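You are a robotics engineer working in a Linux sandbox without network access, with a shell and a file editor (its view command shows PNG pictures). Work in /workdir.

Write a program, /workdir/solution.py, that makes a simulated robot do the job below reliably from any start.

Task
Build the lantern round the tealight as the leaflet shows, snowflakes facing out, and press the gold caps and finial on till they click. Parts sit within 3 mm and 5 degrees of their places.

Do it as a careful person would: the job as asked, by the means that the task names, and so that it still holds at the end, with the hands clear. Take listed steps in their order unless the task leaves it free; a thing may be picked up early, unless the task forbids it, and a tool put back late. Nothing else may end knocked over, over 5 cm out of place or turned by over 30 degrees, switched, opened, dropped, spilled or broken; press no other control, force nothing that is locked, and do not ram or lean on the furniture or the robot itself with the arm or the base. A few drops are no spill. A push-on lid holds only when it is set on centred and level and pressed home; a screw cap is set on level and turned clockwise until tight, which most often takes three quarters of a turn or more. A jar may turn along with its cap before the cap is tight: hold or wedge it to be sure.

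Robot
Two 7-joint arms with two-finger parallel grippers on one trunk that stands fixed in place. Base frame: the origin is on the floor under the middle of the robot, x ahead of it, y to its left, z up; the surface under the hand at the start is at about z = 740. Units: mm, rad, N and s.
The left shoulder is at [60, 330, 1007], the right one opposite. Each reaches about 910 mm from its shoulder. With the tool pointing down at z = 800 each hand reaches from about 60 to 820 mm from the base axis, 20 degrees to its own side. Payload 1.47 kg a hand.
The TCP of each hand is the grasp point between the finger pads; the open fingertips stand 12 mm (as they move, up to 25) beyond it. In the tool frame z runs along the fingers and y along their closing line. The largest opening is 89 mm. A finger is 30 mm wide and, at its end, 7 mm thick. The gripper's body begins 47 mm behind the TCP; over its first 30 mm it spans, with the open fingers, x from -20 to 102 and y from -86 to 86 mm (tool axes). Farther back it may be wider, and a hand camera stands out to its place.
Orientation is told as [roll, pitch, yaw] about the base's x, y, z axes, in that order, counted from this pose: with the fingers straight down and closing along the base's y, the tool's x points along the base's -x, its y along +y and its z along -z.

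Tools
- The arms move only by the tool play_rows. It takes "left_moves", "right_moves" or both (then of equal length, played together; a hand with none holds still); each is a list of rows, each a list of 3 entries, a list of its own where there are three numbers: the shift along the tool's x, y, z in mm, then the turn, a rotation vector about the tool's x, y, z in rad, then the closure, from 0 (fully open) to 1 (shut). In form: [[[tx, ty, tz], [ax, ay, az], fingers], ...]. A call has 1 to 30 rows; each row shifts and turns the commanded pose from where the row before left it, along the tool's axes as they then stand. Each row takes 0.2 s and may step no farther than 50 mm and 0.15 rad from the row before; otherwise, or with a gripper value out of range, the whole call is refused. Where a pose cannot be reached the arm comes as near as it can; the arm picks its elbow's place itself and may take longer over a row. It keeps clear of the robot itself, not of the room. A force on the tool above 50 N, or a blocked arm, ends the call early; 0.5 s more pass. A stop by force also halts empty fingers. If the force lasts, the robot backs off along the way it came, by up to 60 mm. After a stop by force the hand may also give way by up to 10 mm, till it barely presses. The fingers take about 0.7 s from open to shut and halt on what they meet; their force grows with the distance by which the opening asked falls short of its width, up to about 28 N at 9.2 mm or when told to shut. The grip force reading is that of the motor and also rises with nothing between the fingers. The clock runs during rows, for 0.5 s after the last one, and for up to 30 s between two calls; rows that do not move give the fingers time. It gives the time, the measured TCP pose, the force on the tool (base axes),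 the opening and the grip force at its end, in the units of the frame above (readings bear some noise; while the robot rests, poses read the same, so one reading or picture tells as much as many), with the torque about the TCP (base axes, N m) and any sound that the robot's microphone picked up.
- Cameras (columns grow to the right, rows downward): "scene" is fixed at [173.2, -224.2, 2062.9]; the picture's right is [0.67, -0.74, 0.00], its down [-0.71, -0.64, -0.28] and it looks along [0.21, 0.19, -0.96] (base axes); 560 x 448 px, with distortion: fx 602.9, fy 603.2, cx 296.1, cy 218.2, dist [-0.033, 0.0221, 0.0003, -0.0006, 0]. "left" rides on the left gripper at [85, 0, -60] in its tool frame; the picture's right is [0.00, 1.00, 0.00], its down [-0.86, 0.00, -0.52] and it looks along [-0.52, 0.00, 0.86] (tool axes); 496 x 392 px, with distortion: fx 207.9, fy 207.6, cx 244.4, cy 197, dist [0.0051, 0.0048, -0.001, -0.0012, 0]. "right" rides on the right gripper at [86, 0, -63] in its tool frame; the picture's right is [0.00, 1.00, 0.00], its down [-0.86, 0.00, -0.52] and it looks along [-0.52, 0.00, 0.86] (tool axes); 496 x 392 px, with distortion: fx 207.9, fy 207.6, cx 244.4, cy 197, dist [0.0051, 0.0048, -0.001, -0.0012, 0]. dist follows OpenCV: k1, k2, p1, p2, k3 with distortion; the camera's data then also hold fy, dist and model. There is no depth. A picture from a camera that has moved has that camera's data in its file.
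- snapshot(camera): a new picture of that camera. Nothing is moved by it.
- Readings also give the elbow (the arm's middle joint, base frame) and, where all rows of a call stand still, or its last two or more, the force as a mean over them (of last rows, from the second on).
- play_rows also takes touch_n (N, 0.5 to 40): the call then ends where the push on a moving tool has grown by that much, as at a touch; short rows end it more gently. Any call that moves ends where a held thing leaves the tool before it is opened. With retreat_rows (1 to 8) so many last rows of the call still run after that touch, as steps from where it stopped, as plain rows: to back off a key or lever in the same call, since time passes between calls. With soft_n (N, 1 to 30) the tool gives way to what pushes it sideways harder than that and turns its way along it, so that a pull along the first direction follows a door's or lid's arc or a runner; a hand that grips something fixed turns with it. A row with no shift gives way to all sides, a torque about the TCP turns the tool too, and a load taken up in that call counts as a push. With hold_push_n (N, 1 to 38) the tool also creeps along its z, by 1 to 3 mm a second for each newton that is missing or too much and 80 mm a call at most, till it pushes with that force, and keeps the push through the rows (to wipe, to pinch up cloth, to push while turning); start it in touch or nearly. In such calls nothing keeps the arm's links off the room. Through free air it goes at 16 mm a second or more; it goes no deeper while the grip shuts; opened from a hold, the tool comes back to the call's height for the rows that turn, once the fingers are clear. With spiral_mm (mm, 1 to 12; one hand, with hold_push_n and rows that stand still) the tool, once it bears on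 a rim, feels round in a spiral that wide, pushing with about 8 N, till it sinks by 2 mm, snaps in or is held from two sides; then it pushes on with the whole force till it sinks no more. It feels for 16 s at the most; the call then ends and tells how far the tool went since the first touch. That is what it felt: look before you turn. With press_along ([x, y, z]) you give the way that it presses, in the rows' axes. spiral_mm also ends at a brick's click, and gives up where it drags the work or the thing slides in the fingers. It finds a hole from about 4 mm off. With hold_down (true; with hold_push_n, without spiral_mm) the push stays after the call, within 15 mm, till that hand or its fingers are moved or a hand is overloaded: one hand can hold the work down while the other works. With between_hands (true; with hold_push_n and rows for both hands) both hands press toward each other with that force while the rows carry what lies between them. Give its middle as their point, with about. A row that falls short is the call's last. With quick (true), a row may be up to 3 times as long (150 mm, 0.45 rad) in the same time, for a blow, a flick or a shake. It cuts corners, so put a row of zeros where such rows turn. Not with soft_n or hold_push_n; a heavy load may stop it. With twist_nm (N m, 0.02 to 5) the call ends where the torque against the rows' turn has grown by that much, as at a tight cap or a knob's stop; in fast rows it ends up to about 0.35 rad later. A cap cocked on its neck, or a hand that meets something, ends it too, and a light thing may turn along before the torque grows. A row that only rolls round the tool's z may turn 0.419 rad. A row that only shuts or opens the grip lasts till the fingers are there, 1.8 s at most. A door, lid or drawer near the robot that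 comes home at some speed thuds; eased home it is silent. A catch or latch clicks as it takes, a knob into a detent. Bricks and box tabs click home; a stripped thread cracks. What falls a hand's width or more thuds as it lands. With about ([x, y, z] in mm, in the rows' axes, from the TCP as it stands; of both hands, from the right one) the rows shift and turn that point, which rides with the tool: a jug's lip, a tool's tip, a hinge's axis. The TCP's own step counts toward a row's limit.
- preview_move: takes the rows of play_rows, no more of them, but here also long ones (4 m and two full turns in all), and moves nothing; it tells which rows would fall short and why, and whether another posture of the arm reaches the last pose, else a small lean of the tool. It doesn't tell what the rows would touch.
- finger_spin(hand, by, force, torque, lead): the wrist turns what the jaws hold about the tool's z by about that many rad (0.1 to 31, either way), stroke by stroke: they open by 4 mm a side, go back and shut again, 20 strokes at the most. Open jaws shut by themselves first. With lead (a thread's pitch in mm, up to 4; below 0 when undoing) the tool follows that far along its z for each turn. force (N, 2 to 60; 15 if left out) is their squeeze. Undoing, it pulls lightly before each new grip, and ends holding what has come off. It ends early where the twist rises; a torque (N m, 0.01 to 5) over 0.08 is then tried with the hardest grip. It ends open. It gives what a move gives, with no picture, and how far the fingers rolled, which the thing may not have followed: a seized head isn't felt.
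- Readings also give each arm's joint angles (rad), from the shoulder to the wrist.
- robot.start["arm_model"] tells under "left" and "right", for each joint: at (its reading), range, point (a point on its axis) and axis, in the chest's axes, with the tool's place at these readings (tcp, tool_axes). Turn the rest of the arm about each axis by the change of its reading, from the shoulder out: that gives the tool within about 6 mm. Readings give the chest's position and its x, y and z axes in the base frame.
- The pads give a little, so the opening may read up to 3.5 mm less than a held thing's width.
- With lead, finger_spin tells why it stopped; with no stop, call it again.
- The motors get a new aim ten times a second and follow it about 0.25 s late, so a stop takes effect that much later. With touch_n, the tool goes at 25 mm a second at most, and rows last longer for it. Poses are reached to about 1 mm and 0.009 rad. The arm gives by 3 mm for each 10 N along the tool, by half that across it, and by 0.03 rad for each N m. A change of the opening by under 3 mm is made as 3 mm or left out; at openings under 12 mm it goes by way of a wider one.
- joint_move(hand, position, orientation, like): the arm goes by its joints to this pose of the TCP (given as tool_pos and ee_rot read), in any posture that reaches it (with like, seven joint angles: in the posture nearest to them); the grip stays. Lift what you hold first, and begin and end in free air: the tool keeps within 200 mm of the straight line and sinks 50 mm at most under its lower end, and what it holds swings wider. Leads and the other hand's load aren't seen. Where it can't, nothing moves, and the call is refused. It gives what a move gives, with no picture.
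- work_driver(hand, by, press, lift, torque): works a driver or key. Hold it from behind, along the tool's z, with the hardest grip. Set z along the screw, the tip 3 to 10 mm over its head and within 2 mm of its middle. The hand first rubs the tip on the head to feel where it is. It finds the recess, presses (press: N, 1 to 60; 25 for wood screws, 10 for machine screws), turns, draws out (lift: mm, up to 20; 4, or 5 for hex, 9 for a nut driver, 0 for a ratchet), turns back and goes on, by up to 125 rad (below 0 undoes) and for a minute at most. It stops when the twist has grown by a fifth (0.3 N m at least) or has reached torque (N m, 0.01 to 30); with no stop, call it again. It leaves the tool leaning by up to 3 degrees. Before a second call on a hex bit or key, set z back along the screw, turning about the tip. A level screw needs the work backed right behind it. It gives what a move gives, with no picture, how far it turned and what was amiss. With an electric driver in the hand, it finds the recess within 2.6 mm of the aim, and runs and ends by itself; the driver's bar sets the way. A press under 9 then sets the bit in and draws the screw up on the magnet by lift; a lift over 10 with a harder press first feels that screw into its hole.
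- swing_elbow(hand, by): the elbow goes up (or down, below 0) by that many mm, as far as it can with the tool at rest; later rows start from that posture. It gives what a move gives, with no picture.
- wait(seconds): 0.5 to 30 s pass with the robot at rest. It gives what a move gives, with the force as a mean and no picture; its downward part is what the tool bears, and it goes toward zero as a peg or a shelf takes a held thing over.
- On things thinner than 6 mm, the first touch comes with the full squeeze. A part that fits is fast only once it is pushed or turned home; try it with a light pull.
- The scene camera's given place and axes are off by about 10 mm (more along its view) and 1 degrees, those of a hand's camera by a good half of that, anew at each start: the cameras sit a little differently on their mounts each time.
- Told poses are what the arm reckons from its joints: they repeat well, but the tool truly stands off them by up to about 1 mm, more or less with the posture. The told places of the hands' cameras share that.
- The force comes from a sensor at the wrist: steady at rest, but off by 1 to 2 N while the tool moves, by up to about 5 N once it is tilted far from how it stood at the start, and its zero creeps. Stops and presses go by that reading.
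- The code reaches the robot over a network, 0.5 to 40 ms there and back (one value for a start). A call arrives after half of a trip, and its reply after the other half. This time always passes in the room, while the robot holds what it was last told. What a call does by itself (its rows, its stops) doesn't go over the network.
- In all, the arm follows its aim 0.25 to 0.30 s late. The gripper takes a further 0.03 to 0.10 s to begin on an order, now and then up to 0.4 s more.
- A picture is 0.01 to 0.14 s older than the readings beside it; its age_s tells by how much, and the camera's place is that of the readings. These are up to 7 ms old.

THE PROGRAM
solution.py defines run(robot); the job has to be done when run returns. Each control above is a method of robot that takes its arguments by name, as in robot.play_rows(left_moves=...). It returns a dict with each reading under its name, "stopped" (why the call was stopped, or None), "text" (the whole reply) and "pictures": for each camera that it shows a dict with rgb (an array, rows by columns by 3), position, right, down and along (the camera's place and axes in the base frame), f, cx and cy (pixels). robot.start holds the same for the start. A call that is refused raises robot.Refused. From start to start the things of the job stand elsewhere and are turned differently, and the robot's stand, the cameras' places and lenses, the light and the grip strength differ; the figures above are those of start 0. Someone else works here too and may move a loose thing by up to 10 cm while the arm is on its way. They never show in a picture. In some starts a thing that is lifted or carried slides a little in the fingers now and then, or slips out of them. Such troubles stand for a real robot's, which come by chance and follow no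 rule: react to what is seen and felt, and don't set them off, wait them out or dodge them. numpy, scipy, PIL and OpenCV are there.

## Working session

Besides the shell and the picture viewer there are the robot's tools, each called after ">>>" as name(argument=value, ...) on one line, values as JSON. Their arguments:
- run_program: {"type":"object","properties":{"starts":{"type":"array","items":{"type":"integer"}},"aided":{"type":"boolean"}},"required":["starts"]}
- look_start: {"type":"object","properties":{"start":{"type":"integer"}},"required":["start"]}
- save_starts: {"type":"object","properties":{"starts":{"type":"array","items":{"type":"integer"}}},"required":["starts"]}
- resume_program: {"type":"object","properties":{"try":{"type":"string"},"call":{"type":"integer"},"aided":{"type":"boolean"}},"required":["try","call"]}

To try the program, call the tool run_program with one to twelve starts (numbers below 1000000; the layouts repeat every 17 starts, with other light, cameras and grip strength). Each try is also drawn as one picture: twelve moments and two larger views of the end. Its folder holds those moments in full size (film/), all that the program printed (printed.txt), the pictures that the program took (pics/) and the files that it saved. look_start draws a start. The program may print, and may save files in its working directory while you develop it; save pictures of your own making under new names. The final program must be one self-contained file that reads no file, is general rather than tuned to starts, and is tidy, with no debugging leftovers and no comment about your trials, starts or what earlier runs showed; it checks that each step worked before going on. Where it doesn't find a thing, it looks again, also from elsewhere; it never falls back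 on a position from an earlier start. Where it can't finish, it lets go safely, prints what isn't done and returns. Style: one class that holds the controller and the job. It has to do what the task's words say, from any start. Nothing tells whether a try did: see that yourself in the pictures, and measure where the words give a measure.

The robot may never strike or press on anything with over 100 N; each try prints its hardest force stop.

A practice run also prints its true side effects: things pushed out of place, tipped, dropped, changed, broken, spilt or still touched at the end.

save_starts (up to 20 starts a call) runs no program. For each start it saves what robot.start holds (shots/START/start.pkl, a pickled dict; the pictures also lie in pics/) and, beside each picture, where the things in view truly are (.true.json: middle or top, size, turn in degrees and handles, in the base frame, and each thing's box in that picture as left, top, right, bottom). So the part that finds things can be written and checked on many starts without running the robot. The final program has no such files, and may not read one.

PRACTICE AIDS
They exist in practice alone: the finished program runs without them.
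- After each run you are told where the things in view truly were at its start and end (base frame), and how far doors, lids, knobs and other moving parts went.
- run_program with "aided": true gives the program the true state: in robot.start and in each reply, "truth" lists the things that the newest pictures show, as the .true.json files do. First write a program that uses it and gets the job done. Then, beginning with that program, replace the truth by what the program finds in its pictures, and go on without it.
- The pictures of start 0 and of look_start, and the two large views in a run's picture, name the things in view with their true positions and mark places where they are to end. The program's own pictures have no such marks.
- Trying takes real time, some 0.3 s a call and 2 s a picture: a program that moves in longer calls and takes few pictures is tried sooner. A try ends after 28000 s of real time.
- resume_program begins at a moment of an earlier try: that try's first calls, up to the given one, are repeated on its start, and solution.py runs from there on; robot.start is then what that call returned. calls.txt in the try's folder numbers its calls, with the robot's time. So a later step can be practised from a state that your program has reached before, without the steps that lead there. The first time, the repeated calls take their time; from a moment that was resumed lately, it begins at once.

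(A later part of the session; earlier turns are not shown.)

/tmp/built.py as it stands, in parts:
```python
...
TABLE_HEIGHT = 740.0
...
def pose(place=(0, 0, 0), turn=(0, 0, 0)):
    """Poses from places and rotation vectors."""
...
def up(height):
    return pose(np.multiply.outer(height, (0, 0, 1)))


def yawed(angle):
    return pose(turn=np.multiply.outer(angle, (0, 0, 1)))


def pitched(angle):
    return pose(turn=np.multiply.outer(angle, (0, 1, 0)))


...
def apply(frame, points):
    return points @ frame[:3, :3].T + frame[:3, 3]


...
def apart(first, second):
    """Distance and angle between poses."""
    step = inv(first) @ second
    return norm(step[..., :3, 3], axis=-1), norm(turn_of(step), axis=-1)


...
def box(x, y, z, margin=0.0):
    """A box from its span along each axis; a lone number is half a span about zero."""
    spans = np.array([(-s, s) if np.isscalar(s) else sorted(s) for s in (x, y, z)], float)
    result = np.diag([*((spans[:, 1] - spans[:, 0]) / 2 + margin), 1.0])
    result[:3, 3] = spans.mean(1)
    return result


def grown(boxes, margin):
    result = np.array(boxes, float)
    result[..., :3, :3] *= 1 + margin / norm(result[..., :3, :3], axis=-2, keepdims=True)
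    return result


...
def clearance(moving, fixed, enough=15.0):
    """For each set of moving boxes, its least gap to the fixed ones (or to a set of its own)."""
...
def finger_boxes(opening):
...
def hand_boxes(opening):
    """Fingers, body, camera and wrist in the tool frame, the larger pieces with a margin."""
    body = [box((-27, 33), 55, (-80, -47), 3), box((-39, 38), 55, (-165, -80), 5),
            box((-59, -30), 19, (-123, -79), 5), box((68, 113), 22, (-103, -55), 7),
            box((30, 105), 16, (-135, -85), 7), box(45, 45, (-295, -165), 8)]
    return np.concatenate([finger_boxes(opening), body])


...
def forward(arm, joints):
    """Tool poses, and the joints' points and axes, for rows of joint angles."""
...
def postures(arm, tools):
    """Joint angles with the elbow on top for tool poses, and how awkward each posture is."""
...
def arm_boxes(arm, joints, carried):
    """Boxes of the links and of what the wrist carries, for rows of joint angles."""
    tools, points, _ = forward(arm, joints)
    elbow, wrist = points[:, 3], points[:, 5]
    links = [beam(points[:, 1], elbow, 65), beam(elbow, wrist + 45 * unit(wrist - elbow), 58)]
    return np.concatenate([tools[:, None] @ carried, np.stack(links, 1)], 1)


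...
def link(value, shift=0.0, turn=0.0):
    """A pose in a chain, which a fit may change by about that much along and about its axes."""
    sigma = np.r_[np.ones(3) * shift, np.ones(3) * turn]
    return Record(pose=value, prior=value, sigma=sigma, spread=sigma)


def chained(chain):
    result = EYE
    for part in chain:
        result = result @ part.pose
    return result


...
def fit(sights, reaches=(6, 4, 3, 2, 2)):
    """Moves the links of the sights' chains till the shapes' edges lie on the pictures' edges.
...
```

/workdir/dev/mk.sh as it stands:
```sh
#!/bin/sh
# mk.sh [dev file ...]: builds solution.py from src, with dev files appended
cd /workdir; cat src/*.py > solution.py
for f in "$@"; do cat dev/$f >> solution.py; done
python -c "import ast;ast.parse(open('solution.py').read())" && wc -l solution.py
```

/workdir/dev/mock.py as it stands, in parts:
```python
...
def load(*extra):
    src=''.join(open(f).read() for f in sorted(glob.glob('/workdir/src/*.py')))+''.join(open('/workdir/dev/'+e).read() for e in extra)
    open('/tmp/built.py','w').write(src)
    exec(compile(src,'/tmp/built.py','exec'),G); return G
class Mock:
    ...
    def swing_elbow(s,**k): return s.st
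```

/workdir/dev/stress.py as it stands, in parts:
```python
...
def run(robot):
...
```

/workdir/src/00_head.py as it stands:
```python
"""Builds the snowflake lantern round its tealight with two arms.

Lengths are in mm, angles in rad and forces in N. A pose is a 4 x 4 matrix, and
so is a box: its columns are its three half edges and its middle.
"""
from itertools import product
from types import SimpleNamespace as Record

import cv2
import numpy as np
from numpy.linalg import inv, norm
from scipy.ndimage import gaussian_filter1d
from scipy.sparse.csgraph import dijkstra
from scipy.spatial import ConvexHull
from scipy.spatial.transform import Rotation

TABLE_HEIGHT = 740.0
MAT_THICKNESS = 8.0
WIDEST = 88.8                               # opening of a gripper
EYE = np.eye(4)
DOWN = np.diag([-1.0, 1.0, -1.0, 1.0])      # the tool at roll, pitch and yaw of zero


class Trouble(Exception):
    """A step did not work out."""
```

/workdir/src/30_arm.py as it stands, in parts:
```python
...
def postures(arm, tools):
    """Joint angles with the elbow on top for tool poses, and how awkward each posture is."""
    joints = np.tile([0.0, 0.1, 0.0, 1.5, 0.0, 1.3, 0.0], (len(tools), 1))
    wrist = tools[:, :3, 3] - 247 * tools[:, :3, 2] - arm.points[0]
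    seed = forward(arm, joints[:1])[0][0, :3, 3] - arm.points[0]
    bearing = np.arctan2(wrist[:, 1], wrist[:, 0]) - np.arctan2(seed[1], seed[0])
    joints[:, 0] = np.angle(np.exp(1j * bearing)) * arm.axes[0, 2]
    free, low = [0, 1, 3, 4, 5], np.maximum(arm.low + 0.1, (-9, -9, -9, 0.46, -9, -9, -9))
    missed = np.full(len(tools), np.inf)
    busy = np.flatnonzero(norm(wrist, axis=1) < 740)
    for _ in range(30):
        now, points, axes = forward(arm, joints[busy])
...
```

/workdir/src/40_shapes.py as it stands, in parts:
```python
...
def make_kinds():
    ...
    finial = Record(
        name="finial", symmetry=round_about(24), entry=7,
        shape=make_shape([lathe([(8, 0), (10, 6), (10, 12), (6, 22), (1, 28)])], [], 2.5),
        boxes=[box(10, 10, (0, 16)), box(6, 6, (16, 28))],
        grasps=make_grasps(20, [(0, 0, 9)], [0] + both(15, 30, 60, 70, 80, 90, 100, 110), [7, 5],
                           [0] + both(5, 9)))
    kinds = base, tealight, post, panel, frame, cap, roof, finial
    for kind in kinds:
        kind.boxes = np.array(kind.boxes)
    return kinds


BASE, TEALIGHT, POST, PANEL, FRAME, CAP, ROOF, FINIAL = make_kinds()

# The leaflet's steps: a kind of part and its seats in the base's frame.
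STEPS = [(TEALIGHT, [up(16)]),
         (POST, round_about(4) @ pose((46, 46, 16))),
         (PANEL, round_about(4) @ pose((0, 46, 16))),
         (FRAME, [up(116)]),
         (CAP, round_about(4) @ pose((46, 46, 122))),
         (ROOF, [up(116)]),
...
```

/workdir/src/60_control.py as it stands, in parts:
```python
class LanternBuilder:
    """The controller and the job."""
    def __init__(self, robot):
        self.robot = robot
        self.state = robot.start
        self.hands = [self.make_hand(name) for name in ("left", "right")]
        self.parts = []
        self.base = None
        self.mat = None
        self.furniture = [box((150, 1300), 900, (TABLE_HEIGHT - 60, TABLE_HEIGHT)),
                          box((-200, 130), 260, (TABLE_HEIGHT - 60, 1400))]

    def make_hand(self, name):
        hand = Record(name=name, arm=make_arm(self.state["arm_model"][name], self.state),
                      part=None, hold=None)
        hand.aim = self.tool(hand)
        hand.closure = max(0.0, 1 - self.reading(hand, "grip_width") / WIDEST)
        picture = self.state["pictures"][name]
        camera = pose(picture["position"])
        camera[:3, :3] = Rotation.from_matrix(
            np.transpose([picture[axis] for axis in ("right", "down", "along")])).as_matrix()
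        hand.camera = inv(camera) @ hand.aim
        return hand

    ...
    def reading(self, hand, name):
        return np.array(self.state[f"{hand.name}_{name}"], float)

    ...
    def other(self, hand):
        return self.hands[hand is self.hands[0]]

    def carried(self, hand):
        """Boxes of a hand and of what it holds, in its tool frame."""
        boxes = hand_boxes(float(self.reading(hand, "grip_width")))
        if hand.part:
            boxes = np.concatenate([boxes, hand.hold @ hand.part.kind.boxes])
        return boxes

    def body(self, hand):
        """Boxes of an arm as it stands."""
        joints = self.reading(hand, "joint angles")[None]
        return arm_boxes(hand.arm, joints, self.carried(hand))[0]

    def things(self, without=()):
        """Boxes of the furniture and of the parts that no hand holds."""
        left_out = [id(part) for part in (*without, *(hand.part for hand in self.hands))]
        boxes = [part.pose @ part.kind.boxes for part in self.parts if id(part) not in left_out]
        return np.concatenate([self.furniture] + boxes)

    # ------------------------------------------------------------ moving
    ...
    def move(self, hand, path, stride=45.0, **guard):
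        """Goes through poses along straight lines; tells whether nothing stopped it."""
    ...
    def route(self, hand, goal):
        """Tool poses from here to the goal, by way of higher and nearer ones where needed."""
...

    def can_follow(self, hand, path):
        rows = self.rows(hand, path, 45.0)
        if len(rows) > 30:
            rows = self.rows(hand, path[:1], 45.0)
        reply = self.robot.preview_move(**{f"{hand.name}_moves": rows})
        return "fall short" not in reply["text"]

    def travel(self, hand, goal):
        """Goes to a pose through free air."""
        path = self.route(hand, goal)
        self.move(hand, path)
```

```bash
cd /workdir; python - <<'E'
p='src/60_control.py'; s=open(p).read()
s=s.replace('''        self.furniture = [box((150, 1300), 900, (TABLE_HEIGHT - 60, TABLE_HEIGHT)),
                          box((-200, 130), 260, (TABLE_HEIGHT - 60, 1400))]
''','''        self.furniture = [box((150, 1300), 900, (TABLE_HEIGHT - 60, TABLE_HEIGHT))]
        self.furniture += [pose(hand.arm.points[0]) @ box(90, 90, (-400, -100))
                           for hand in self.hands]
''')
open(p,'w').write(s)
E
cd dev; cat > t.py <<'E'
from mock import *
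globals().update(load('stress.py'))
run(Mock(0))
E
python t.py | cut -c1-120 | head -30; ./mk.sh stress.py
```

```text
{'text': 'ok'}
r 0 21 cpu 0.01 dt 4.7 err 0.0 0.000 q [0.59 0.53 0.   1.4  0.   1.21 0.24] dq [ 0. -0.  0.  0.  0. -0.  0.] el 0  
r 1 19 cpu 0.01 dt 4.3 err 0.0 0.000 q [-0.12  0.29  0.    1.6   0.26  1.41  2.01] dq [ 0. -0.  0.  0. -0.  0.  0.] el 0
r 2 13 cpu 0.01 dt 3.1 err 0.0 0.000 q [0.51 0.77 0.   0.97 0.   1.4  1.04] dq [ 0. -0.  0.  0. -0. -0.  0.] el 0  
r 3 14 cpu 0.01 dt 3.3 err 0.0 0.000 q [ 0.57  0.36  0.    1.67 -0.14  0.83 -0.62] dq [ 0. -0.  0.  0. -0. -0.  0.] el 0
r 4 12 cpu 0.01 dt 2.9 err 0.0 0.000 q [ 0.54 -0.06  0.    2.18  0.34  1.07 -2.43] dq [ 0. -0.  0.  0. -0.  0.  0.] el 0
r 5 14 cpu 0.01 dt 3.3 err 0.0 0.000 q [ 0.86  0.13  0.    1.73 -0.21  1.49 -0.26] dq [ 0. -0.  0.  0.  0.  0.  0.] el 0
r 6 10 cpu 0.01 dt 2.5 err 0.0 0.000 q [ 0.44 -0.07  0.    2.2  -0.24  1.22  0.7 ] dq [ 0. -0.  0.  0.  0.  0.  0.] el 0
r 7 13 cpu 0.01 dt 3.1 err 0.0 0.000 q [0.4  0.57 0.   1.31 0.   1.27 2.25] dq [ 0. -0.  0.  0. -0.  0.  0.] el 0  
r 8 30 cpu 0.01 dt 6.5 err 0.0 0.000 q [ 0.79 -0.06  0.    2.13  0.    1.07 -1.4 ] dq [ 0. -0.  0.  0. -0.  0.  0.] el 0
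r 9 17 cpu 0.02 dt 3.9 err 0.0 0.000 q [ 0.56 -0.42  0.    2.6  -0.61  1.23  0.56] dq [ 0. -0.  0.  0.  0.  0. -0.] el -
r 10 9 cpu 0.01 dt 2.3 err 0.0 0.000 q [0.6  0.45 0.   1.45 0.   1.24 1.17] dq [ 0. -0.  0.  0. -0.  0.  0.] el 0  
r 11 13 cpu 0.01 dt 3.1 err 0.0 0.000 q [ 0.25 -0.49  0.    2.44  0.    1.19 -0.91] dq [ 0. -0.  0.  0. -0.  0.  0.] el 
r 12 12 cpu 0.01 dt 2.9 err 0.0 0.000 q [ 0.43  0.75  0.    1.12  0.49  0.85 -1.78] dq [ 0. -0.  0.  0.  0. -0.  0.] el 
r 13 14 cpu 0.02 dt 3.3 err 0.0 0.000 q [ 0.29 -0.63  0.    2.72 -0.67  1.14 -1.48] dq [ 0. -0.  0.  0.  0.  0.  0.] el 
r 14 31 cpu 0.01 dt 7.2 err 0.0 0.000 q [-0.26  0.29  0.    1.66  0.26  1.36  1.75] dq [ 0. -0.  0.  0. -0. -0. -0.] el 
r 15 11 cpu 0.01 dt 2.7 err 0.0 0.000 q [0.57 0.6  0.   1.18 0.   1.36 1.53] dq [ 0. -0.  0.  0. -0. -0.  0.] el 0  
r 16 26 cpu 0.02 dt 5.7 err 0.0 0.000 q [ 0.09 -0.16  0.    2.62  2.47  1.    2.41] dq [ 0. -0.  0.  0. -0.  0.  0.] el 
r 17 57 cpu 0.10 dt 12.4 err 0.0 0.000 q [ 0.21 -0.62  0.    2.8  -0.75  0.92 -2.17] dq [-0. -0.  0.  0. -0. -0. -0.] el
r 18 11 cpu 0.01 dt 2.7 err 0.0 0.000 q [-0.25  0.26  0.    1.76  0.05  1.42 -1.92] dq [-0. -0.  0.  0. -0. -0. -0.] el 
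r 19 17 cpu 0.01 dt 3.9 err 0.0 0.000 q [0.1  0.19 0.   1.76 0.   1.2  0.69] dq [ 0. -0.  0.  0. -0. -0.  0.] el 0  
r 20 17 cpu 0.01 dt 3.9 err 0.0 0.000 q [ 0.64  0.47  0.    1.44  0.5   1.58 -0.99] dq [ 0. -0.  0.  0.  0. -0.  0.] el 
r 21 28 cpu 0.01 dt 6.1 err 0.0 0.000 q [0.54 0.4  0.   1.74 1.35 0.67 1.98] dq [ 0. -0.  0.  0.  0. -0. -0.] el 0  
l 0 11 cpu 0.01 dt 2.7 err 0.0 0.000 q [ 0.81 -0.2   0.    2.26 -0.    1.08 -0.06] dq [-0. -0.  0. -0.  0.  0. -0.] el 0
l 1 11 cpu 0.01 dt 2.7 err 0.0 0.000 q [-0.06  0.11  0.    1.9  -0.    1.13 -0.37] dq [-0.  0.  0. -0. -0.  0. -0.] el 0
l 2 11 cpu 0.01 dt 2.7 err 0.0 0.000 q [ 0.41  0.35  0.    1.87 -0.1   0.32 -1.1 ] dq [-0. -0.  0.  0.  0.  0. -0.] el 0
l 3 16 cpu 0.01 dt 3.7 err 0.0 0.000 q [ 0.85  0.32  0.    1.64 -0.    1.18  1.25] dq [-0. -0.  0.  0. -0.  0. -0.] el 0
l 4 10 cpu 0.01 dt 2.5 err 0.0 0.000 q [ 0.33  0.45  0.    1.54 -0.23  0.58  0.51] dq [-0. -0.  0. -0.  0.  0. -0.] el 0
l 5 15 cpu 0.01 dt 3.5 err 0.0 0.000 q [-0.1   0.39  0.    1.5  -0.2   1.49 -1.61] dq [ 0.  0.  0. -0. -0.  0.  0.] el -
l 6 7 cpu 0.01 dt 1.9 err 0.0 0.000 q [-0.29  0.88  0.    0.82  0.6   1.51 -1.89] dq [ 0.  0.  0. -0. -0.  0.  0.] el -0
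686 solution.py
```

>>> run_program(starts=[0], aided=true)

```text
start 0: the program ran to its end; ended at 202 s after 97 calls; force stops 0; side effects: none; picture: runs/009_start0/film.png
truly, at the start (base frame, mm): battery tealight middle [392.0, -3.0, 765.0], turned -79.0 degrees; grooved post middle [405.0, 280.0, 798.0], turned -90.0 degrees; snowflake panel middle [539.0, 255.0, 798.0], turned -90.0 degrees; grooved post middle [405.0, 225.0, 798.0], turned -90.0 degrees; snowflake panel middle [539.0, 140.0, 798.0], turned -90.0 degrees; grooved post middle [405.0, 170.0, 798.0], turned -90.0 degrees; snowflake panel middle [629.0, 255.0, 798.0], turned -90.0 degrees; grooved post middle [405.0, 115.0, 798.0], turned -90.0 degrees; snowflake panel middle [629.0, 140.0, 798.0], turned -90.0 degrees; crown frame middle [605.0, -180.0, 759.0], turned -90.0 degrees; lantern roof middle [605.0, -310.0, 774.0], turned -90.0 degrees; corner cap middle [409.0, -353.0, 756.0], turned 128.0 degrees; corner cap middle [698.0, -123.0, 748.0], turned -25.0 degrees; corner cap middle [341.0, -117.0, 748.0], turned -80.0 degrees; corner cap middle [395.0, -305.0, 756.0], turned -90.0 degrees; pointed finial middle [451.0, -303.0, 758.0], turned 38.0 degrees
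truly, at the end (base frame, mm): battery tealight middle [392.0, -3.0, 765.0], turned -79.0 degrees; grooved post middle [405.0, 280.0, 798.0], turned -90.0 degrees; snowflake panel middle [539.0, 255.0, 798.0], turned -90.0 degrees; grooved post middle [405.0, 225.0, 798.0], turned -90.0 degrees; snowflake panel middle [539.0, 140.0, 798.0], turned -90.0 degrees; grooved post middle [405.0, 170.0, 798.0], turned -90.0 degrees; snowflake panel middle [629.0, 255.0, 798.0], turned -90.0 degrees; grooved post middle [405.0, 115.0, 798.0], turned -90.0 degrees; snowflake panel middle [629.0, 140.0, 798.0], turned -90.0 degrees; crown frame middle [605.0, -180.0, 759.0], turned -90.0 degrees; lantern roof middle [605.0, -310.0, 774.0], turned -90.0 degrees; corner cap middle [409.0, -353.0, 756.0], turned 128.0 degrees; corner cap middle [698.0, -123.0, 748.0], turned -25.0 degrees; corner cap middle [341.0, -117.0, 748.0], turned -80.0 degrees; corner cap middle [395.0, -305.0, 756.0], turned -90.0 degrees; pointed finial middle [451.0, -303.0, 758.0], turned 38.0 degrees
.04] el -0  
l 4 10 cpu 0.01 dt 2.6 err 2.6 0.005 q [ 0.33  0.45  0.    1.54 -0.23  0.58  0.51] dq [-0.    0.    0.01 -0.01 -0.    0.01  0.  ] el -1  
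l 5 15 cpu 0.01 dt 3.7 err 1.6 0.002 q [-0.1   0.39  0.    1.5  -0.2   1.49 -1.61] dq [-0.1   0.    0.13 -0.   -0.05  0.01  0.03] el 0  
l 6 7 cpu 0.01 dt 2.1 err 2.1 0.004 q [-0.29  0.88  0.    0.82  0.6   1.51 -1.89] dq [-0.14  0.02  0.33  0.   -0.26 -0.05  0.09] el -3  
l 7 13 cpu 0.01 dt 3.4 err 1.2 0.004 q [ 0.05  0.28  0.    1.62 -0.    1.24  0.12] dq [ 0.02  0.   -0.02 -0.    0.01  0.   -0.01] el 0  
l 8 11 cpu 0.02 dt 2.8 err 1.4 0.003 q [ 0.25  0.92  0.    0.59 -0.    1.64  1.76] dq [ 0.06  0.01 -0.17 -0.01  0.14  0.01 -0.04] el -2  
l 9 26 cpu 0.04 dt 5.9 err 1.4 0.003 q [ 0.07  0.55  0.    1.7  -0.2   2.45 -1.06] dq [-0.21  0.02  0.26 -0.01 -0.    0.03  0.13] el -4  
l 10 33 cpu 0.11 dt 7.8 err 1.4 0.004 q [-0.16  0.39  0.    1.54 -0.    1.21  2.37] dq [ 0.24  0.02 -0.3  -0.01  0.12  0.01 -0.08] el -2  
l 11 8 cpu 0.01 dt 2.3 err 1.0 0.004 q [ 0.38  0.67  0.    0.99 -0.02  2.08  2.6 ] dq [ 0.07  0.   -0.13 -0.    0.06 -0.   -0.04] el -1  
l 12 6 cpu 0.01 dt 2.6 err 1.8 0.003 q [ 0.19  0.33  0.    1.68 -0.34  2.07  2.3 ] dq [ 0.15  0.01 -0.18 -0.    0.03 -0.01 -0.04] el -1  
l 13 18 cpu 0.01 dt 4.2 err 2.2 0.006 q [-0.08  0.09  0.    1.89  0.05  1.45 -0.08] dq [ 0.07  0.   -0.07 -0.    0.    0.   -0.  ] el 0  
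l 14 6 cpu 0.01 dt 2.7 err 0.5 0.003 q [ 0.24  0.2   0.    1.76  0.33  1.15 -0.3 ] dq [-0.11  0.    0.12 -0.   -0.03 -0.    0.02] el -0  
l 15 25 cpu 0.01 dt 6.4 err 1.4 0.002 q [ 0.66  0.18  0.    2.05 -1.58  0.49 -1.57] dq [-0.21  0.    0.23  0.   -0.02  0.04 -0.  ] el -0  
l 16 42 cpu 0.02 dt 9.6 err 0.7 0.002 q [-0.23 -0.58  0.    2.66  0.    1.06  2.02] dq [ 0.04 -0.   -0.04  0.   -0.02 -0.    0.02] el -0  
l 17 23 cpu 0.02 dt 5.5 err 1.6 0.005 q [ 0.94  0.13  0.    1.92 -0.    1.09  0.17] dq [-0.36  0.01  0.39  0.   -0.06  0.    0.04] el 0  
l 18 15 cpu 0.01 dt 3.6 err 1.1 0.007 q [ 1.03  0.15  0.    1.98 -1.05  1.33  2.28] dq [-0.23  0.    0.25  0.   -0.03  0.02  0.01] el 0  
l 19 10 cpu 0.01 dt 2.6 err 0.7 0.010 q [ 0.18 -0.64  0.    2.49  0.    1.3   0.69] dq [ 0.44 -0.05 -0.34 -0.   -0.23  0.03  0.22] el -10  
l 20 2 cpu 0.02 dt 1.0 err 0.6 0.008 q [ 0.11 -0.61  0.    2.61  0.    1.13  0.8 ] dq [ 0.43 -0.04 -0.38 -0.01 -0.24  0.04  0.22] el -8  
l 21 20 cpu 0.02 dt 4.8 err 1.2 0.005 q [ 0.35  0.68  0.    0.99 -0.    1.47 -1.63] dq [ 0.21  0.03 -0.39 -0.01  0.25  0.03 -0.11] el -5
```

```bash
cd /workdir; cat runs/009*/printed.txt | cut -c1-260
```

```text
{'stopped': None, 'text': 'every row is in reach', 'every row is in reach': '', 'truth': [{'name': 'battery tealight', 'centre': [392.0, -3.0, 765.0], 'size': [38.0, 38.0, 34.0], 'yaw': -79.0, 'tilt': 0, 'foot_top_z': [748.0, 782.0]}, {'name': 'grooved post', 
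r 0 21 cpu 0.01 dt 4.8 err 0.5 0.004 q [0.59 0.53 0.   1.4  0.   1.21 0.24] dq [ 0.66  0.24 -1.01 -0.03  0.64  0.14 -0.35] el -35  
r 1 19 cpu 0.01 dt 4.4 err 0.9 0.005 q [-0.12  0.29  0.    1.6   0.26  1.41  2.01] dq [ 0.97  0.47 -1.43 -0.06  0.65  0.34 -0.41] el -58  
  swing 16.0 [ 0.44  0.04 -0.53 -0.01  0.15  0.05 -0.1 ] (np.float64(0.7803108986198705), np.float64(0.0019994387067138815)) time: 16.0
left_tool_pos: [300.5, 430.0, 1079.7]
left_ee_rot: [0.002, 0.003, 3.138]
left_wrist_force
r 2 13 cpu 0.02 dt 3.3 err 0.7 0.003 q [0.51 0.77 0.   0.97 0.   1.4  1.04] dq [ 0.09  0.01 -0.16 -0.    0.11  0.01 -0.05] el -1  
r 3 14 cpu 0.01 dt 3.4 err 0.4 0.005 q [ 0.57  0.36  0.    1.67 -0.14  0.83 -0.62] dq [-0.08  0.    0.1  -0.   -0.05  0.01  0.03] el -0  
r 4 12 cpu 0.01 dt 3.0 err 1.2 0.007 q [ 0.54 -0.06  0.    2.18  0.34  1.07 -2.43] dq [-0.29 -0.01  0.28  0.01  0.02 -0.   -0.01] el 0  
r 5 14 cpu 0.01 dt 3.4 err 1.0 0.006 q [ 0.86  0.13  0.    1.73 -0.21  1.49 -0.26] dq [-0.38  0.01  0.41  0.   -0.05  0.01  0.04] el -0  
r 6 10 cpu 0.01 dt 2.8 err 1.4 0.004 q [ 0.44 -0.07  0.    2.2  -0.24  1.22  0.7 ] dq [-0.18 -0.    0.18 -0.    0.02  0.   -0.01] el -0  
r 7 13 cpu 0.01 dt 3.2 err 1.1 0.004 q [0.4  0.57 0.   1.31 0.   1.27 2.25] dq [-0.04  0.    0.06 -0.   -0.03  0.    0.02] el -0  
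r 8 30 cpu 0.01 dt 6.7 err 1.0 0.003 q [ 0.79 -0.06  0.    2.13  0.    1.07 -1.4 ] dq [-0.57 -0.01  0.56  0.    0.04  0.   -0.03] el -1  
r 9 17 cpu 0.02 dt 4.1 err 1.8 0.002 q [ 0.56 -0.42  0.    2.6  -0.61  1.23  0.56] dq [-0.74 -0.14  0.69  0.03  0.33 -0.15 -0.29] el -20  
r 10 9 cpu 0.01 dt 3.2 err 1.3 0.007 q [0.6  0.45 0.   1.45 0.   1.24 1.17] dq [-0.59  0.13  0.81 -0.01 -0.42  0.06  0.25] el -15  
r 11 13 cpu 0.01 dt 3.2 err 1.1 0.006 q [ 0.25 -0.49  0.    2.44  0.    1.19 -0.91] dq [-0.69 -0.11  0.57 -0.01  0.33  0.06 -0.31] el -17  
r 12 12 cpu 0.02 dt 3.2 err 1.0 0.005 q [ 0.43  0.75  0.    1.12  0.49  0.85 -1.78] dq [-0.42  0.12  0.73  0.01 -0.71 -0.03  0.33] el -18  
r 13 14 cpu 0.02 dt 4.2 err 1.8 0.002 q [ 0.29 -0.63  0.    2.72 -0.67  1.14 -1.48] dq [-0.64 -0.14  0.59  0.04  0.43 -0.18 -0.36] el -27  
r 14 31 cpu 0.02 dt 8.2 err 1.8 0.001 q [-0.26  0.29  0.    1.66  0.26  1.36  1.75] dq [-0.79  0.15  0.96  0.01 -0.35 -0.03  0.25] el -14  
r 15 11 cpu 0.01 dt 2.8 err 0.8 0.005 q [0.57 0.6  0.   1.18 0.   1.36 1.53] dq [-0.55  0.2   0.97 -0.03 -0.64  0.13  0.31] el -29  
  swing 72.0 [-0.28  0.04  0.45 -0.   -0.26  0.02  0.14] (np.float64(0.7904695563764013), np.float64(0.003467186569080571)) time: 72.0
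left_tool_pos: [300.5, 429.8, 1079.8]
left_ee_rot: [0.002, 0.003, 3.138]
left_wrist_force
r 16 26 cpu 0.02 dt 6.0 err 1.7 0.007 q [ 0.09 -0.16  0.    2.62  2.47  1.    2.41] dq [-0.47 -0.03  0.47  0.01  0.02  0.05  0.06] el -1  
r 17 57 cpu 0.11 dt 12.9 err 2.5 0.005 q [ 0.21 -0.62  0.    2.8  -0.75  0.92 -2.17] dq [-0.43 -0.07  0.43  0.04  0.33 -0.15 -0.24] el -13  
r 18 11 cpu 0.01 dt 2.8 err 1.5 0.006 q [-0.25  0.26  0.    1.76  0.05  1.42 -1.92] dq [-0.28  0.01  0.31  0.   -0.07 -0.    0.06] el -0  
r 19 17 cpu 0.01 dt 4.1 err 1.9 0.006 q [0.1  0.19 0.   1.76 0.   1.2  0.69] dq [-0.2  -0.    0.22  0.01 -0.04 -0.    0.04] el -0  
r 20 17 cpu 0.01 dt 4.0 err 0.8 0.003 q [ 0.64  0.47  0.    1.44  0.5   1.58 -0.99] dq [-0.58  0.13  0.81  0.02 -0.37 -0.1   0.24] el -16  
r 21 28 cpu 0.01 dt 6.2 err 0.7 0.001 q [0.54 0.4  0.   1.74 1.35 0.67 1.98] dq [-0.35  0.03  0.43  0.01 -0.17 -0.13  0.06] el -3  
l 0 11 cpu 0.01 dt 2.8 err 0.9 0.008 q [ 0.81 -0.2   0.    2.26 -0.    1.08 -0.06] dq [-0.51 -0.02  0.48 -0.01  0.11  0.01 -0.09] el -2  
l 1 11 cpu 0.02 dt 2.9 err 1.8 0.006 q [-0.06  0.11  0.    1.9  -0.    1.13 -0.37] dq [-0.05  0.    0.06 -0.   -0.01  0.    0.  ] el -1  
l 2 11 cpu 0.01 dt 2.8 err 1.8 0.005 q [ 0.41  0.35  0.    1.87 -0.1   0.32 -1.1 ] dq [-0.27  0.02  0.29 -0.01 -0.24  0.03  0.16] el -2  
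l 3 16 cpu 0.01 dt 3.8 err 0.2 0.004 q [ 0.85  0.32  0.    1.64 -0.    1.18  1.25] dq [-0.13  0.    0.15  0.   -0.05 -0.    0.04] el -0  
l 4 10 cpu 0.01 dt 2.6 err 2.6 0.005 q [ 0.33  0.45  0.    1.54 -0.23  0.58  0.51] dq [-0.    0.    0.01 -0.01 -0.    0.01  0.  ] el -1  
l 5 15 cpu 0.01 dt 3.7 err 1.6 0.002 q [-0.1   0.39  0.    1.5  -0.2   1.49 -1.61] dq [-0.1   0.    0.13 -0.   -0.05  0.01  0.03] el 0  
l 6 7 cpu 0.01 dt 2.1 err 2.1 0.004 q [-0.29  0.88  0.    0.82  0.6   1.51 -1.89] dq [-0.14  0.02  0.33  0.   -0.26 -0.05  0.09] el -3  
l 7 13 cpu 0.01 dt 3.4 err 1.2 0.004 q [ 0.05  0.28  0.    1.62 -0.    1.24  0.12] dq [ 0.02  0.   -0.02 -0.    0.01  0.   -0.01] el 0  
l 8 11 cpu 0.02 dt 2.8 err 1.4 0.003 q [ 0.25  0.92  0.    0.59 -0.    1.64  1.76] dq [ 0.06  0.01 -0.17 -0.01  0.14  0.01 -0.04] el -2  
l 9 26 cpu 0.04 dt 5.9 err 1.4 0.003 q [ 0.07  0.55  0.    1.7  -0.2   2.45 -1.06] dq [-0.21  0.02  0.26 -0.01 -0.    0.03  0.13] el -4  
l 10 33 cpu 0.11 dt 7.8 err 1.4 0.004 q [-0.16  0.39  0.    1.54 -0.    1.21  2.37] dq [ 0.24  0.02 -0.3  -0.01  0.12  0.01 -0.08] el -2  
l 11 8 cpu 0.01 dt 2.3 err 1.0 0.004 q [ 0.38  0.67  0.    0.99 -0.02  2.08  2.6 ] dq [ 0.07  0.   -0.13 -0.    0.06 -0.   -0.04] el -1  
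l 12 6 cpu 0.01 dt 2.6 err 1.8 0.003 q [ 0.19  0.33  0.    1.68 -0.34  2.07  2.3 ] dq [ 0.15  0.01 -0.18 -0.    0.03 -0.01 -0.04] el -1  
l 13 18 cpu 0.01 dt 4.2 err 2.2 0.006 q [-0.08  0.09  0.    1.89  0.05  1.45 -0.08] dq [ 0.07  0.   -0.07 -0.    0.    0.   -0.  ] el 0  
l 14 6 cpu 0.01 dt 2.7 err 0.5 0.003 q [ 0.24  0.2   0.    1.76  0.33  1.15 -0.3 ] dq [-0.11  0.    0.12 -0.   -0.03 -0.    0.02] el -0  
l 15 25 cpu 0.01 dt 6.4 err 1.4 0.002 q [ 0.66  0.18  0.    2.05 -1.58  0.49 -1.57] dq [-0.21  0.    0.23  0.   -0.02  0.04 -0.  ] el -0  
l 16 42 cpu 0.02 dt 9.6 err 0.7 0.002 q [-0.23 -0.58  0.    2.66  0.    1.06  2.02] dq [ 0.04 -0.   -0.04  0.   -0.02 -0.    0.02] el -0  
l 17 23 cpu 0.02 dt 5.5 err 1.6 0.005 q [ 0.94  0.13  0.    1.92 -0.    1.09  0.17] dq [-0.36  0.01  0.39  0.   -0.06  0.    0.04] el 0  
l 18 15 cpu 0.01 dt 3.6 err 1.1 0.007 q [ 1.03  0.15  0.    1.98 -1.05  1.33  2.28] dq [-0.23  0.    0.25  0.   -0.03  0.02  0.01] el 0  
l 19 10 cpu 0.01 dt 2.6 err 0.7 0.010 q [ 0.18 -0.64  0.    2.49  0.    1.3   0.69] dq [ 0.44 -0.05 -0.34 -0.   -0.23  0.03  0.22] el -10  
l 20 2 cpu 0.02 dt 1.0 err 0.6 0.008 q [ 0.11 -0.61  0.    2.61  0.    1.13  0.8 ] dq [ 0.43 -0.04 -0.38 -0.01 -0.24  0.04  0.22] el -8  
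l 21 20 cpu 0.02 dt 4.8 err 1.2 0.005 q [ 0.35  0.68  0.    0.99 -0.    1.47 -1.63] dq [ 0.21  0.03 -0.39 -0.01  0.25  0.03 -0.11] el -5  
```

```bash
cd /workdir; python - <<'E'
p='src/60_control.py'; s=open(p).read()
s=s[:s.index('    def can_follow')]+'''    def travel(self, hand, goal):
        """Goes to a pose through free air."""
        for _ in range(3):
            self.raise_elbow(hand)
            try:
                path = self.route(hand, goal)
            except Trouble:
                if not self.park(self.other(hand)):
                    raise
                path = self.route(hand, goal)
            if not self.move(hand, path + [goal], touch_n=None):
                raise Trouble(f"the {hand.name} arm was stopped: {self.state['stopped']}")
            distance, angle = apart(self.tool(hand), goal)
            if distance < 6 and angle < 0.04:
                return
            hand.aim = self.tool(hand)
        raise Trouble(f"the {hand.name} arm does not get to its pose")

    def raise_elbow(self, hand):
        """Brings the elbow back on top, as the planned postures have it."""
        joints = postures(hand.arm, hand.aim[None])[0]
        sunk = forward(hand.arm, joints)[1][0, 3, 2] - self.reading(hand, "elbow")[2]
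        if sunk > 12 and clearance(self.body(hand)[None], self.things())[0] > 10:
            self.state = self.robot.swing_elbow(hand=hand.name, by=float(sunk) + 20)

    def park(self, hand):
        """Takes an empty hand out of the way; tells whether it had to move."""
        rest = pose((290, 440 * np.sign(hand.arm.points[0, 1]), 1090)) @ yawed(np.pi) @ DOWN
        if hand.part or apart(hand.aim, rest)[0] < 10:
            return False
        self.move(hand, self.route(hand, rest))
        return True

    def make_room(self, hand, tools):
        """Parks the other hand if it is near where this one is going to work."""
        boxes = arm_boxes(hand.arm, postures(hand.arm, np.array(tools))[0], self.carried(hand))
        if clearance(boxes, self.body(self.other(hand)), 40).min() < 35:
            self.park(self.other(hand))

'''.replace(', touch_n=None','')
s=s.replace("        hand.camera = inv(camera) @ hand.aim\n","        hand.camera = link(inv(camera) @ hand.aim, 8.0, 0.015)\n")
s=s.replace('''        boxes = [part.pose @ part.kind.boxes for part in self.parts if id(part) not in left_out]
        return np.concatenate([self.furniture] + boxes)
''','''        boxes = [part.pose @ part.kind.boxes for part in self.parts if id(part) not in left_out]
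        return np.concatenate([self.furniture[:len(self.furniture) * furniture], self.holders] + boxes)
''').replace("def things(self, without=()):","def things(self, without=(), furniture=True):")
s=s.replace("        self.furniture = [box((150, 1300), 900, (TABLE_HEIGHT - 60, TABLE_HEIGHT))]\n        self.furniture += [pose(hand.arm.points[0]) @ box(90, 90, (-400, -100))\n                           for hand in self.hands]\n",
'''        self.holders = np.zeros((0, 4, 4))
        self.furniture = np.array(
            [box((150, 1300), 900, (TABLE_HEIGHT - 60, TABLE_HEIGHT))]
            + [pose(hand.arm.points[0]) @ box(90, 90, (-400, -100)) for hand in self.hands])
''')
open(p,'w').write(s)
p='src/40_shapes.py'; s=open(p).read()
s=s.replace('''        kind.boxes = np.array(kind.boxes)
''','''        kind.boxes = np.array(kind.boxes)
    for kind in kinds[1:]:
        kind.tools = np.array([grasp.tool for grasp in kind.grasps])
        kind.costs = np.array([grasp.cost for grasp in kind.grasps])
        kind.width = kind.grasps[0].width
''')
open(p,'w').write(s)
E
cat > src/70_seeing.py <<'E'
    # ------------------------------------------------------------ seeing

    def look(self, hand):
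        """Takes a picture with a hand's camera."""
        picture = self.robot.snapshot(camera=hand.name)["pictures"][hand.name]
        tool, opening = self.tool(hand), float(self.reading(hand, "grip_width"))
        near = np.concatenate([grown(finger_boxes(opening), 1.5), [box((-27, 35), 55, (-120, -46))]])
        return Record(
            image=(picture["rgb"] / np.float32(255)) ** np.float32(2.2), hand=hand, opening=opening,
            focal=np.array([picture["f"], picture.get("fy", picture["f"])]),
            centre=np.array([picture["cx"], picture["cy"]]), distortion=picture.get("dist", [0] * 5),
            tool=tool, chain=[hand.camera, link(EYE, 0.5, 0.002), link(inv(tool))],
            bodies=np.concatenate([tool @ near, self.body(self.other(hand))]))

    def sight(self, view, shape, chain, without=()):
        """A shape to be fitted in a view, with all that may hide it."""
        covers = np.concatenate([view.bodies, self.things(without, furniture=False)])
        return Record(view=view, shape=shape, chain=chain, covers=chained(view.chain) @ covers)

    def viewpoints(self, hand, target, distances, pitches=(-0.3, 0.0, 0.25, 0.5)):
        """Tool poses from which a hand's camera faces a point, with their joints and costs."""
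        turns = np.array([yawed(yaw) @ pose(turn=(roll, 0, 0)) @ pitched(pitch) @ DOWN
                          for yaw in np.arange(16) * np.pi / 8
                          for pitch in pitches for roll in (0, -0.35, 0.35)])
        aims = apply(inv(hand.camera.pose), np.outer(distances, (0, -0.2, 0.98)))
        tools = (pose(target) @ turns[:, None] @ pose(-aims)).reshape(-1, 4, 4)
        joints, strain = postures(hand.arm, tools)
        tools, joints, strain = (values[strain < 4] for values in (tools, joints, strain))
        gaps = clearance(arm_boxes(hand.arm, joints, self.carried(hand)), self.things(), 30)
        return tools[gaps > 25], joints[gaps > 25], strain[gaps > 25]

    def calibration_views(self, hand, count=7):
        """Pictures of the base with the hand turned as differently as its arm allows."""
        tools, joints, strain = self.viewpoints(hand, self.base.pose[:3, 3] + (0, 0, 16), (215, 250, 290))
        if len(tools) < count:
            raise Trouble(f"the {hand.name} hand cannot look at the base")
        cost = 0.15 * strain + norm(tools[:, :3, 3] - self.base.pose[:3, 3], axis=1) / 400
        chosen = [cost.argmin()]
        while len(chosen) < count:
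            novelty = np.min([apart(tools[i], tools)[1] for i in chosen], 0)
            chosen.append((cost - np.minimum(novelty, 1.3)).argmin())
        self.park(self.other(hand))
        chosen.sort(key=lambda i: -joints[i, 6] * np.sign(self.reading(hand, "joint angles")[6]))
        views = []
        for i in chosen:
            self.travel(hand, tools[i])
            views.append(self.look(hand))
        return views

    def calibrate(self, views):
        """Finds the base, and how each camera truly sits on its hand."""
        base = link(self.base.pose, (15, 15, 2), (0.001, 0.001, 0.1))
        sights = [self.sight(view, BASE.shape, view.chain + [base], [self.base]) for view in views]
        fit(sights, (16, 12, 8, 6, 4, 3, 2, 2))
        self.base.pose = base.pose
        return sights

E
cat > src/80_planning.py <<'E'
    # ------------------------------------------------------------ choosing grasps

    def rate(self, hand, kind, tools, placed, rise, fixed):
        """Costs of tool poses on a part, for coming along the fingers and for carrying it upright."""
        cost = np.zeros(len(tools))
        closed, opened = hand_boxes(kind.width + 3), hand_boxes(kind.width + SPARE)
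        fixed = fixed[clearance(fixed[:, None], placed[:1] @ box(40, 40, 40), 330) < 330]
        near = clearance(tools[:, None] @ opened, fixed, 8)
        live = np.flatnonzero(near > 1.3)
        for lift, back in ((0, 0), (rise, 0), (0, BACK)):
            joints, strain = postures(hand.arm, up(lift) @ tools[live] @ up(-back))
            cost[live] += strain / 2 + abs(joints - self.reading(hand, "joint angles")).sum(1) / 50
            live = live[np.isfinite(strain)]
        for boxes, lift, back in ([(closed, lift, 0) for lift in np.arange(0, rise + 1, 15)]
                                  + [(opened, 0, back) for back in np.linspace(0, BACK, 5)[1:]]):
            moved = (up(lift) @ tools[live] @ up(-back))[:, None] @ boxes
            near[live] = np.minimum(near[live], clearance(moved, fixed, 8))
            own = clearance(moved, (up(lift) @ placed[live])[:, None] @ kind.boxes, 2)
            live = live[(near[live] > 1.3) & (own > 0.9)]
        result = np.full(len(tools), np.inf)
        result[live] = cost[live] + (8 - near[live]) / 5
        return result

    def ways_to_pick(self, hand, part):
        """Tool poses on a part as it lies, and their costs, by grasp and by variant."""
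        kind = part.kind
        tools = part.pose @ kind.symmetry @ kind.tools[:, None]
        extra = np.zeros(tools.shape[1])
        if kind is PANEL:
            pivot = pose(tools[..., :3, 3])
            tools = pivot @ yawed([0, 0.05, -0.05]) @ inv(pivot) @ tools
            extra = np.array([0, 3, 3])
        placed = np.broadcast_to(part.pose @ kind.symmetry, tools.shape).reshape(-1, 4, 4)
        cost = self.rate(hand, kind, tools.reshape(-1, 4, 4), placed, LIFT, self.things([part]))
        return tools, cost.reshape(tools.shape[:2]) + extra

    def ways_to_place(self, hand, part, grasps, goals, rise):
        """Costs of bringing a part to its goals, by grasp and by goal."""
        tools = goals @ grasps[:, None]
        placed = np.broadcast_to(goals, tools.shape).reshape(-1, 4, 4)
        cost = self.rate(hand, part.kind, tools.reshape(-1, 4, 4), placed, rise, self.things([part]))
        return cost.reshape(tools.shape[:2])

    def choose(self, parts, seat):
        """The best hand, part and grasp for a seat, and the tool pose on the part."""
        kind = parts[0].kind
        goals = self.base.pose @ seat @ kind.symmetry
        onward = [self.ways_to_place(hand, parts[0], kind.tools, goals, kind.entry + HOVER).min(1)
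                  for hand in self.hands]
        options = []
        for (side, hand), part in product(enumerate(self.hands), parts):
            detour = 20 if np.isfinite(onward[1 - side]).any() else 26
            tools, cost = self.ways_to_pick(hand, part)
            cost = cost + (kind.costs + np.minimum(onward[side], detour))[:, None]
            best = np.unravel_index(cost.argmin(), cost.shape)
            options.append(Record(cost=cost[best], hand=hand, part=part, tool=tools[best], grasp=best[0]))
        choice = min(options, key=lambda option: option.cost)
        if not np.isfinite(choice.cost):
            raise Trouble(f"no {kind.name} can be taken hold of")
        return choice

E
python - <<'E'
p='/workdir/src/00_head.py'; s=open(p).read()
s=s.replace("EYE = np.eye(4)\n",'''SPARE = 14.0                                # how much wider than a part the fingers come in
BACK = 50.0                                 # how far they come in along a straight line
LIFT = 30.0                                 # how far a part is first lifted straight up
HOVER = 14.0                                # how far over its entry a part is looked at
EYE = np.eye(4)
''')
open(p,'w').write(s)
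E
cat > dev/truth.py <<'E'

KINDS={'battery tealight':TEALIGHT,'grooved post':POST,'snowflake panel':PANEL,'crown frame':FRAME,'lantern roof':ROOF,'corner cap':CAP,'pointed finial':FINIAL}
HEIGHT={'tealight':34,'post':100,'panel':100,'crown frame':6,'roof':53,'cap':16,'finial':28}
def truth_parts(things):
    parts=[]
    for t in things:
        k=KINDS.get(t['name'])
        if k is None: continue
        yaw=np.radians(t['yaw'])+(np.pi if k is PANEL else 0); tilt=np.radians(t['tilt']) if t['tilt']>20 else 0
        T=pose(t['centre'])@yawed(yaw)@pitched(tilt)@up(-HEIGHT[k.name]/2)
        if not tilt and k is not FRAME: T[2,3]=t['foot_top_z'][0]
        parts.append(Record(kind=k,pose=T,seated=False))
    return parts
def truth_world(b,things):
    b.parts=truth_parts(things)
    posts=[p for p in b.parts if p.kind is POST]
    roof=[p for p in b.parts if p.kind is ROOF]
    c=np.array([posts[0].pose[0,3]+155,max(p.pose[1,3] for p in posts)-300]) if len(posts)==4 else roof[0].pose[:2,3]+(-45,290)
    b.base=Record(kind=BASE,pose=pose((*c,748)),seated=True); b.parts.append(b.base)
    B=b.base.pose
    b.furniture=np.concatenate([b.furniture,[B@box((-207,125),(-337,339),(-8,0)),B@pose((165,0,-8))@pitched(0.52)@box((0,100),400,(0,310))]])
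    b.holders=np.array([p.pose@box(30,6,(0,12)) for p in b.parts if p.kind is PANEL])
E
cd dev; cat > t.py <<'E'
from mock import *
import time,sys
globals().update(load('truth.py'))
def things(k):
    seen={}
    for c in ['scene','left','right']:
        for t in json.load(open(f'/workdir/shots/{k}/pics/000_{c}.true.json'))['things']: seen[(t['name'],tuple(t['centre']))]=t
    return list(seen.values())
for k in range(17):
    b=LanternBuilder(Mock(k)); truth_world(b,things(k)); t=time.time(); out=[]
    for kind,seats in STEPS:
        seats=sorted(seats,key=lambda s:-(b.base.pose@s)[0,3])
        for seat in seats:
            ps=[p for p in b.parts if p.kind is kind and not p.seated]
            try: c=b.choose(ps,seat)
            except Trouble as e: out.append('FAIL '+kind.name); ps[0].pose=b.base.pose@seat; ps[0].seated=True; continue
            out.append('%s:%s%.0f/%.0f'%(kind.name[:2],c.hand.name[0],c.cost,np.degrees(np.arccos(-c.tool[2,2]))))
            c.part.pose=b.base.pose@seat; c.part.seated=True
    print(k,'%.0fs'%(time.time()-t),' '.join(out),flush=True)
E
python t.py
```

```text
Traceback (most recent call last):
  File "/workdir/dev/t.py", line 15, in <module>
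    try: c=b.choose(ps,seat)
           ~~~~~~~~^^^^^^^^^
  File "/tmp/built.py", line 793, in choose
    onward = [self.ways_to_place(hand, parts[0], kind.tools, goals, kind.entry + HOVER).min(1)
              ~~~~~~~~~~~~~~~~~~^^^^^^^^^^^^^^^^^^^^^^^^^^^^^^^^^^^^^^^^^^^^^^^^^^^^^^^
  File "/tmp/built.py", line 786, in ways_to_place
    cost = self.rate(hand, part.kind, tools.reshape(-1, 4, 4), placed, rise, self.things([part]))
  File "/tmp/built.py", line 756, in rate
    joints, strain = postures(hand.arm, up(lift) @ tools[live] @ up(-back))
                     ~~~~~~~~^^^^^^^^^^^^^^^^^^^^^^^^^^^^^^^^^^^^^^^^^^^^^^
  File "/tmp/built.py", line 215, in postures
    seed = forward(arm, joints[:1])[0][0, :3, 3] - arm.points[0]
           ~~~~~~~~~~~~~~~~~~~~~~~~~~~^^^^^^^^^^
IndexError: index 0 is out of bounds for axis 0 with size 0
```

```bash
cd /workdir; python - <<'E'
p='src/30_arm.py'; s=open(p).read()
s=s.replace('''    joints = np.tile([0.0, 0.1, 0.0, 1.5, 0.0, 1.3, 0.0], (len(tools), 1))
''','''    bent = np.array([[0.0, 0.1, 0.0, 1.5, 0.0, 1.3, 0.0]])
    joints = np.repeat(bent, len(tools), 0)
''').replace("forward(arm, joints[:1])[0][0, :3, 3] - arm.points[0]","forward(arm, bent)[0][0, :3, 3] - arm.points[0]")
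open(p,'w').write(s)
p='src/80_planning.py'; s=open(p).read()
s=s.replace("        fixed = fixed[clearance(fixed[:, None], placed[:1] @ box(40, 40, 40), 330) < 330]\n","")
open(p,'w').write(s)
E
cd dev; timeout 560 python t.py
```

```text
0 18s te:l26/0 po:l0/0 po:r1/0 po:l0/0 po:l1/0 pa:l1/0 pa:l1/0 pa:l1/0 pa:l0/0 cr:r1/0 ca:l4/10 ca:r4/10 FAIL cap FAIL cap ro:r1/0 fi:r8/10
1 17s te:l26/0 po:r1/15 po:r1/15 po:r1/0 po:r1/0 pa:l20/0 pa:r1/12 pa:l24/48 FAIL panel cr:r2/0 ca:r4/10 ca:r4/10 ca:r3/0 ca:r3/0 ro:r1/10 FAIL finial
2 17s te:l26/0 po:r1/0 po:r1/0 po:l0/0 po:r1/0 pa:r1/0 pa:l1/0 pa:l1/12 pa:l1/0 cr:r1/0 ca:r3/0 ca:r4/10 ca:r4/10 FAIL cap ro:r1/0 FAIL finial
3 20s te:l26/0 po:l0/0 po:r1/0 po:l0/0 po:r1/0 pa:l1/0 pa:l1/0 pa:l1/0 pa:l0/0 cr:r1/0 ca:l2/nan ca:r3/0 ca:l3/0 ca:r4/10 ro:r1/0 FAIL finial
4 18s te:l26/0 po:r1/0 po:r1/0 po:l0/0 po:r1/0 pa:r1/0 pa:l1/12 pa:l1/24 pa:l1/0 cr:r1/0 ca:r3/0 ca:r3/0 ca:r4/0 ca:l5/20 ro:r1/0 FAIL finial
5 19s te:l26/0 po:l0/0 po:r1/0 po:l0/0 po:l0/0 pa:r1/0 pa:l1/0 pa:l1/0 pa:l0/0 cr:r2/0 ca:l2/0 ca:r4/0 ca:r4/10 ca:r4/10 ro:r1/0 fi:r8/10
6 17s te:l26/0 po:r1/0 po:r1/0 po:l0/0 po:r1/0 pa:r1/0 pa:l1/0 pa:l1/12 pa:l1/0 cr:r2/0 ca:r3/0 ca:r3/0 ca:r3/0 FAIL cap ro:r1/0 fi:l8/0
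7 16s te:l26/0 po:r1/15 po:r1/15 po:l0/0 po:l1/15 pa:l4/36 pa:r1/12 pa:l2/24 pa:l1/12 cr:r1/0 ca:r4/10 ca:r3/0 ca:r3/0 ca:r4/10 ro:r1/0 fi:l8/0
8 16s te:l27/0 po:r1/0 po:r1/0 po:l1/0 po:r1/0 pa:r1/0 pa:l1/0 pa:l1/12 pa:l1/0 cr:r1/0 ca:r3/0 ca:r3/0 ca:r8/20 FAIL cap ro:r1/0 FAIL finial
9 15s te:l27/8 po:r2/15 po:r1/15 po:r1/0 po:r1/15 pa:l20/0 pa:r2/12 pa:l24/36 pa:l26/60 cr:r2/0 ca:r5/10 ca:r4/10 ca:r3/nan FAIL cap ro:r1/10 fi:r9/0
10 19s te:l27/0 po:l1/15 po:r1/15 po:l0/0 po:l0/0 pa:l2/24 pa:l1/0 pa:l1/12 pa:l1/0 cr:r1/nan ca:l3/10 ca:l4/10 ca:l2/0 ca:r3/0 ro:r1/10 FAIL finial
11 16s te:l26/0 po:l2/30 po:r1/15 po:l1/15 po:r1/0 pa:l26/0 pa:r2/24 FAIL panel pa:l24/48 cr:r2/0 ca:r5/20 ca:r4/10 ca:r3/0 FAIL cap ro:r1/10 fi:r25/2
12 19s te:l27/0 po:l1/0 po:r1/0 po:l0/0 po:l0/0 pa:l1/12 pa:l1/0 pa:l1/12 pa:l0/0 cr:r1/0 ca:l2/0 ca:r3/nan ca:r3/0 ca:r3/0 ro:r1/0 fi:l8/0
13 18s te:l26/0 po:r1/15 po:r1/0 po:r1/0 po:r1/0 pa:r1/0 pa:l2/12 pa:l3/36 pa:l1/24 cr:r1/0 ca:r4/10 ca:r3/nan ca:r3/0 ca:r3/0 ro:r1/0 fi:r8/0
14 20s FAIL tealight po:l0/0 po:r1/0 po:r1/0 po:r1/0 pa:l1/0 pa:r1/0 pa:l1/0 pa:l0/0 cr:r1/0 ca:l2/nan ca:l2/0 ca:l3/0 ca:l4/10 ro:r1/0 fi:l25/18
15 18s te:l27/0 po:r1/0 po:r1/0 po:l0/0 po:r1/0 pa:r1/0 pa:l1/0 pa:l1/12 pa:l0/0 cr:r1/0 ca:l2/0 ca:r3/0 ca:r4/10 FAIL cap ro:r1/0 fi:r8/0
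16 18s te:r26/0 po:l1/15 po:r1/15 po:l0/0 po:l0/0 pa:l2/24 pa:l1/0 pa:l1/12 pa:l1/0 cr:r1/0 ca:l4/10 ca:r4/10 ca:r3/0 ca:r4/10 ro:r1/10 fi:r8/nan/workdir/dev/t.py:17: RuntimeWarning: invalid value encountered in arccos
  out.append('%s:%s%.0f/%.0f'%(kind.name[:2],c.hand.name[0],c.cost,np.degrees(np.arccos(-c.tool[2,2]))))
```

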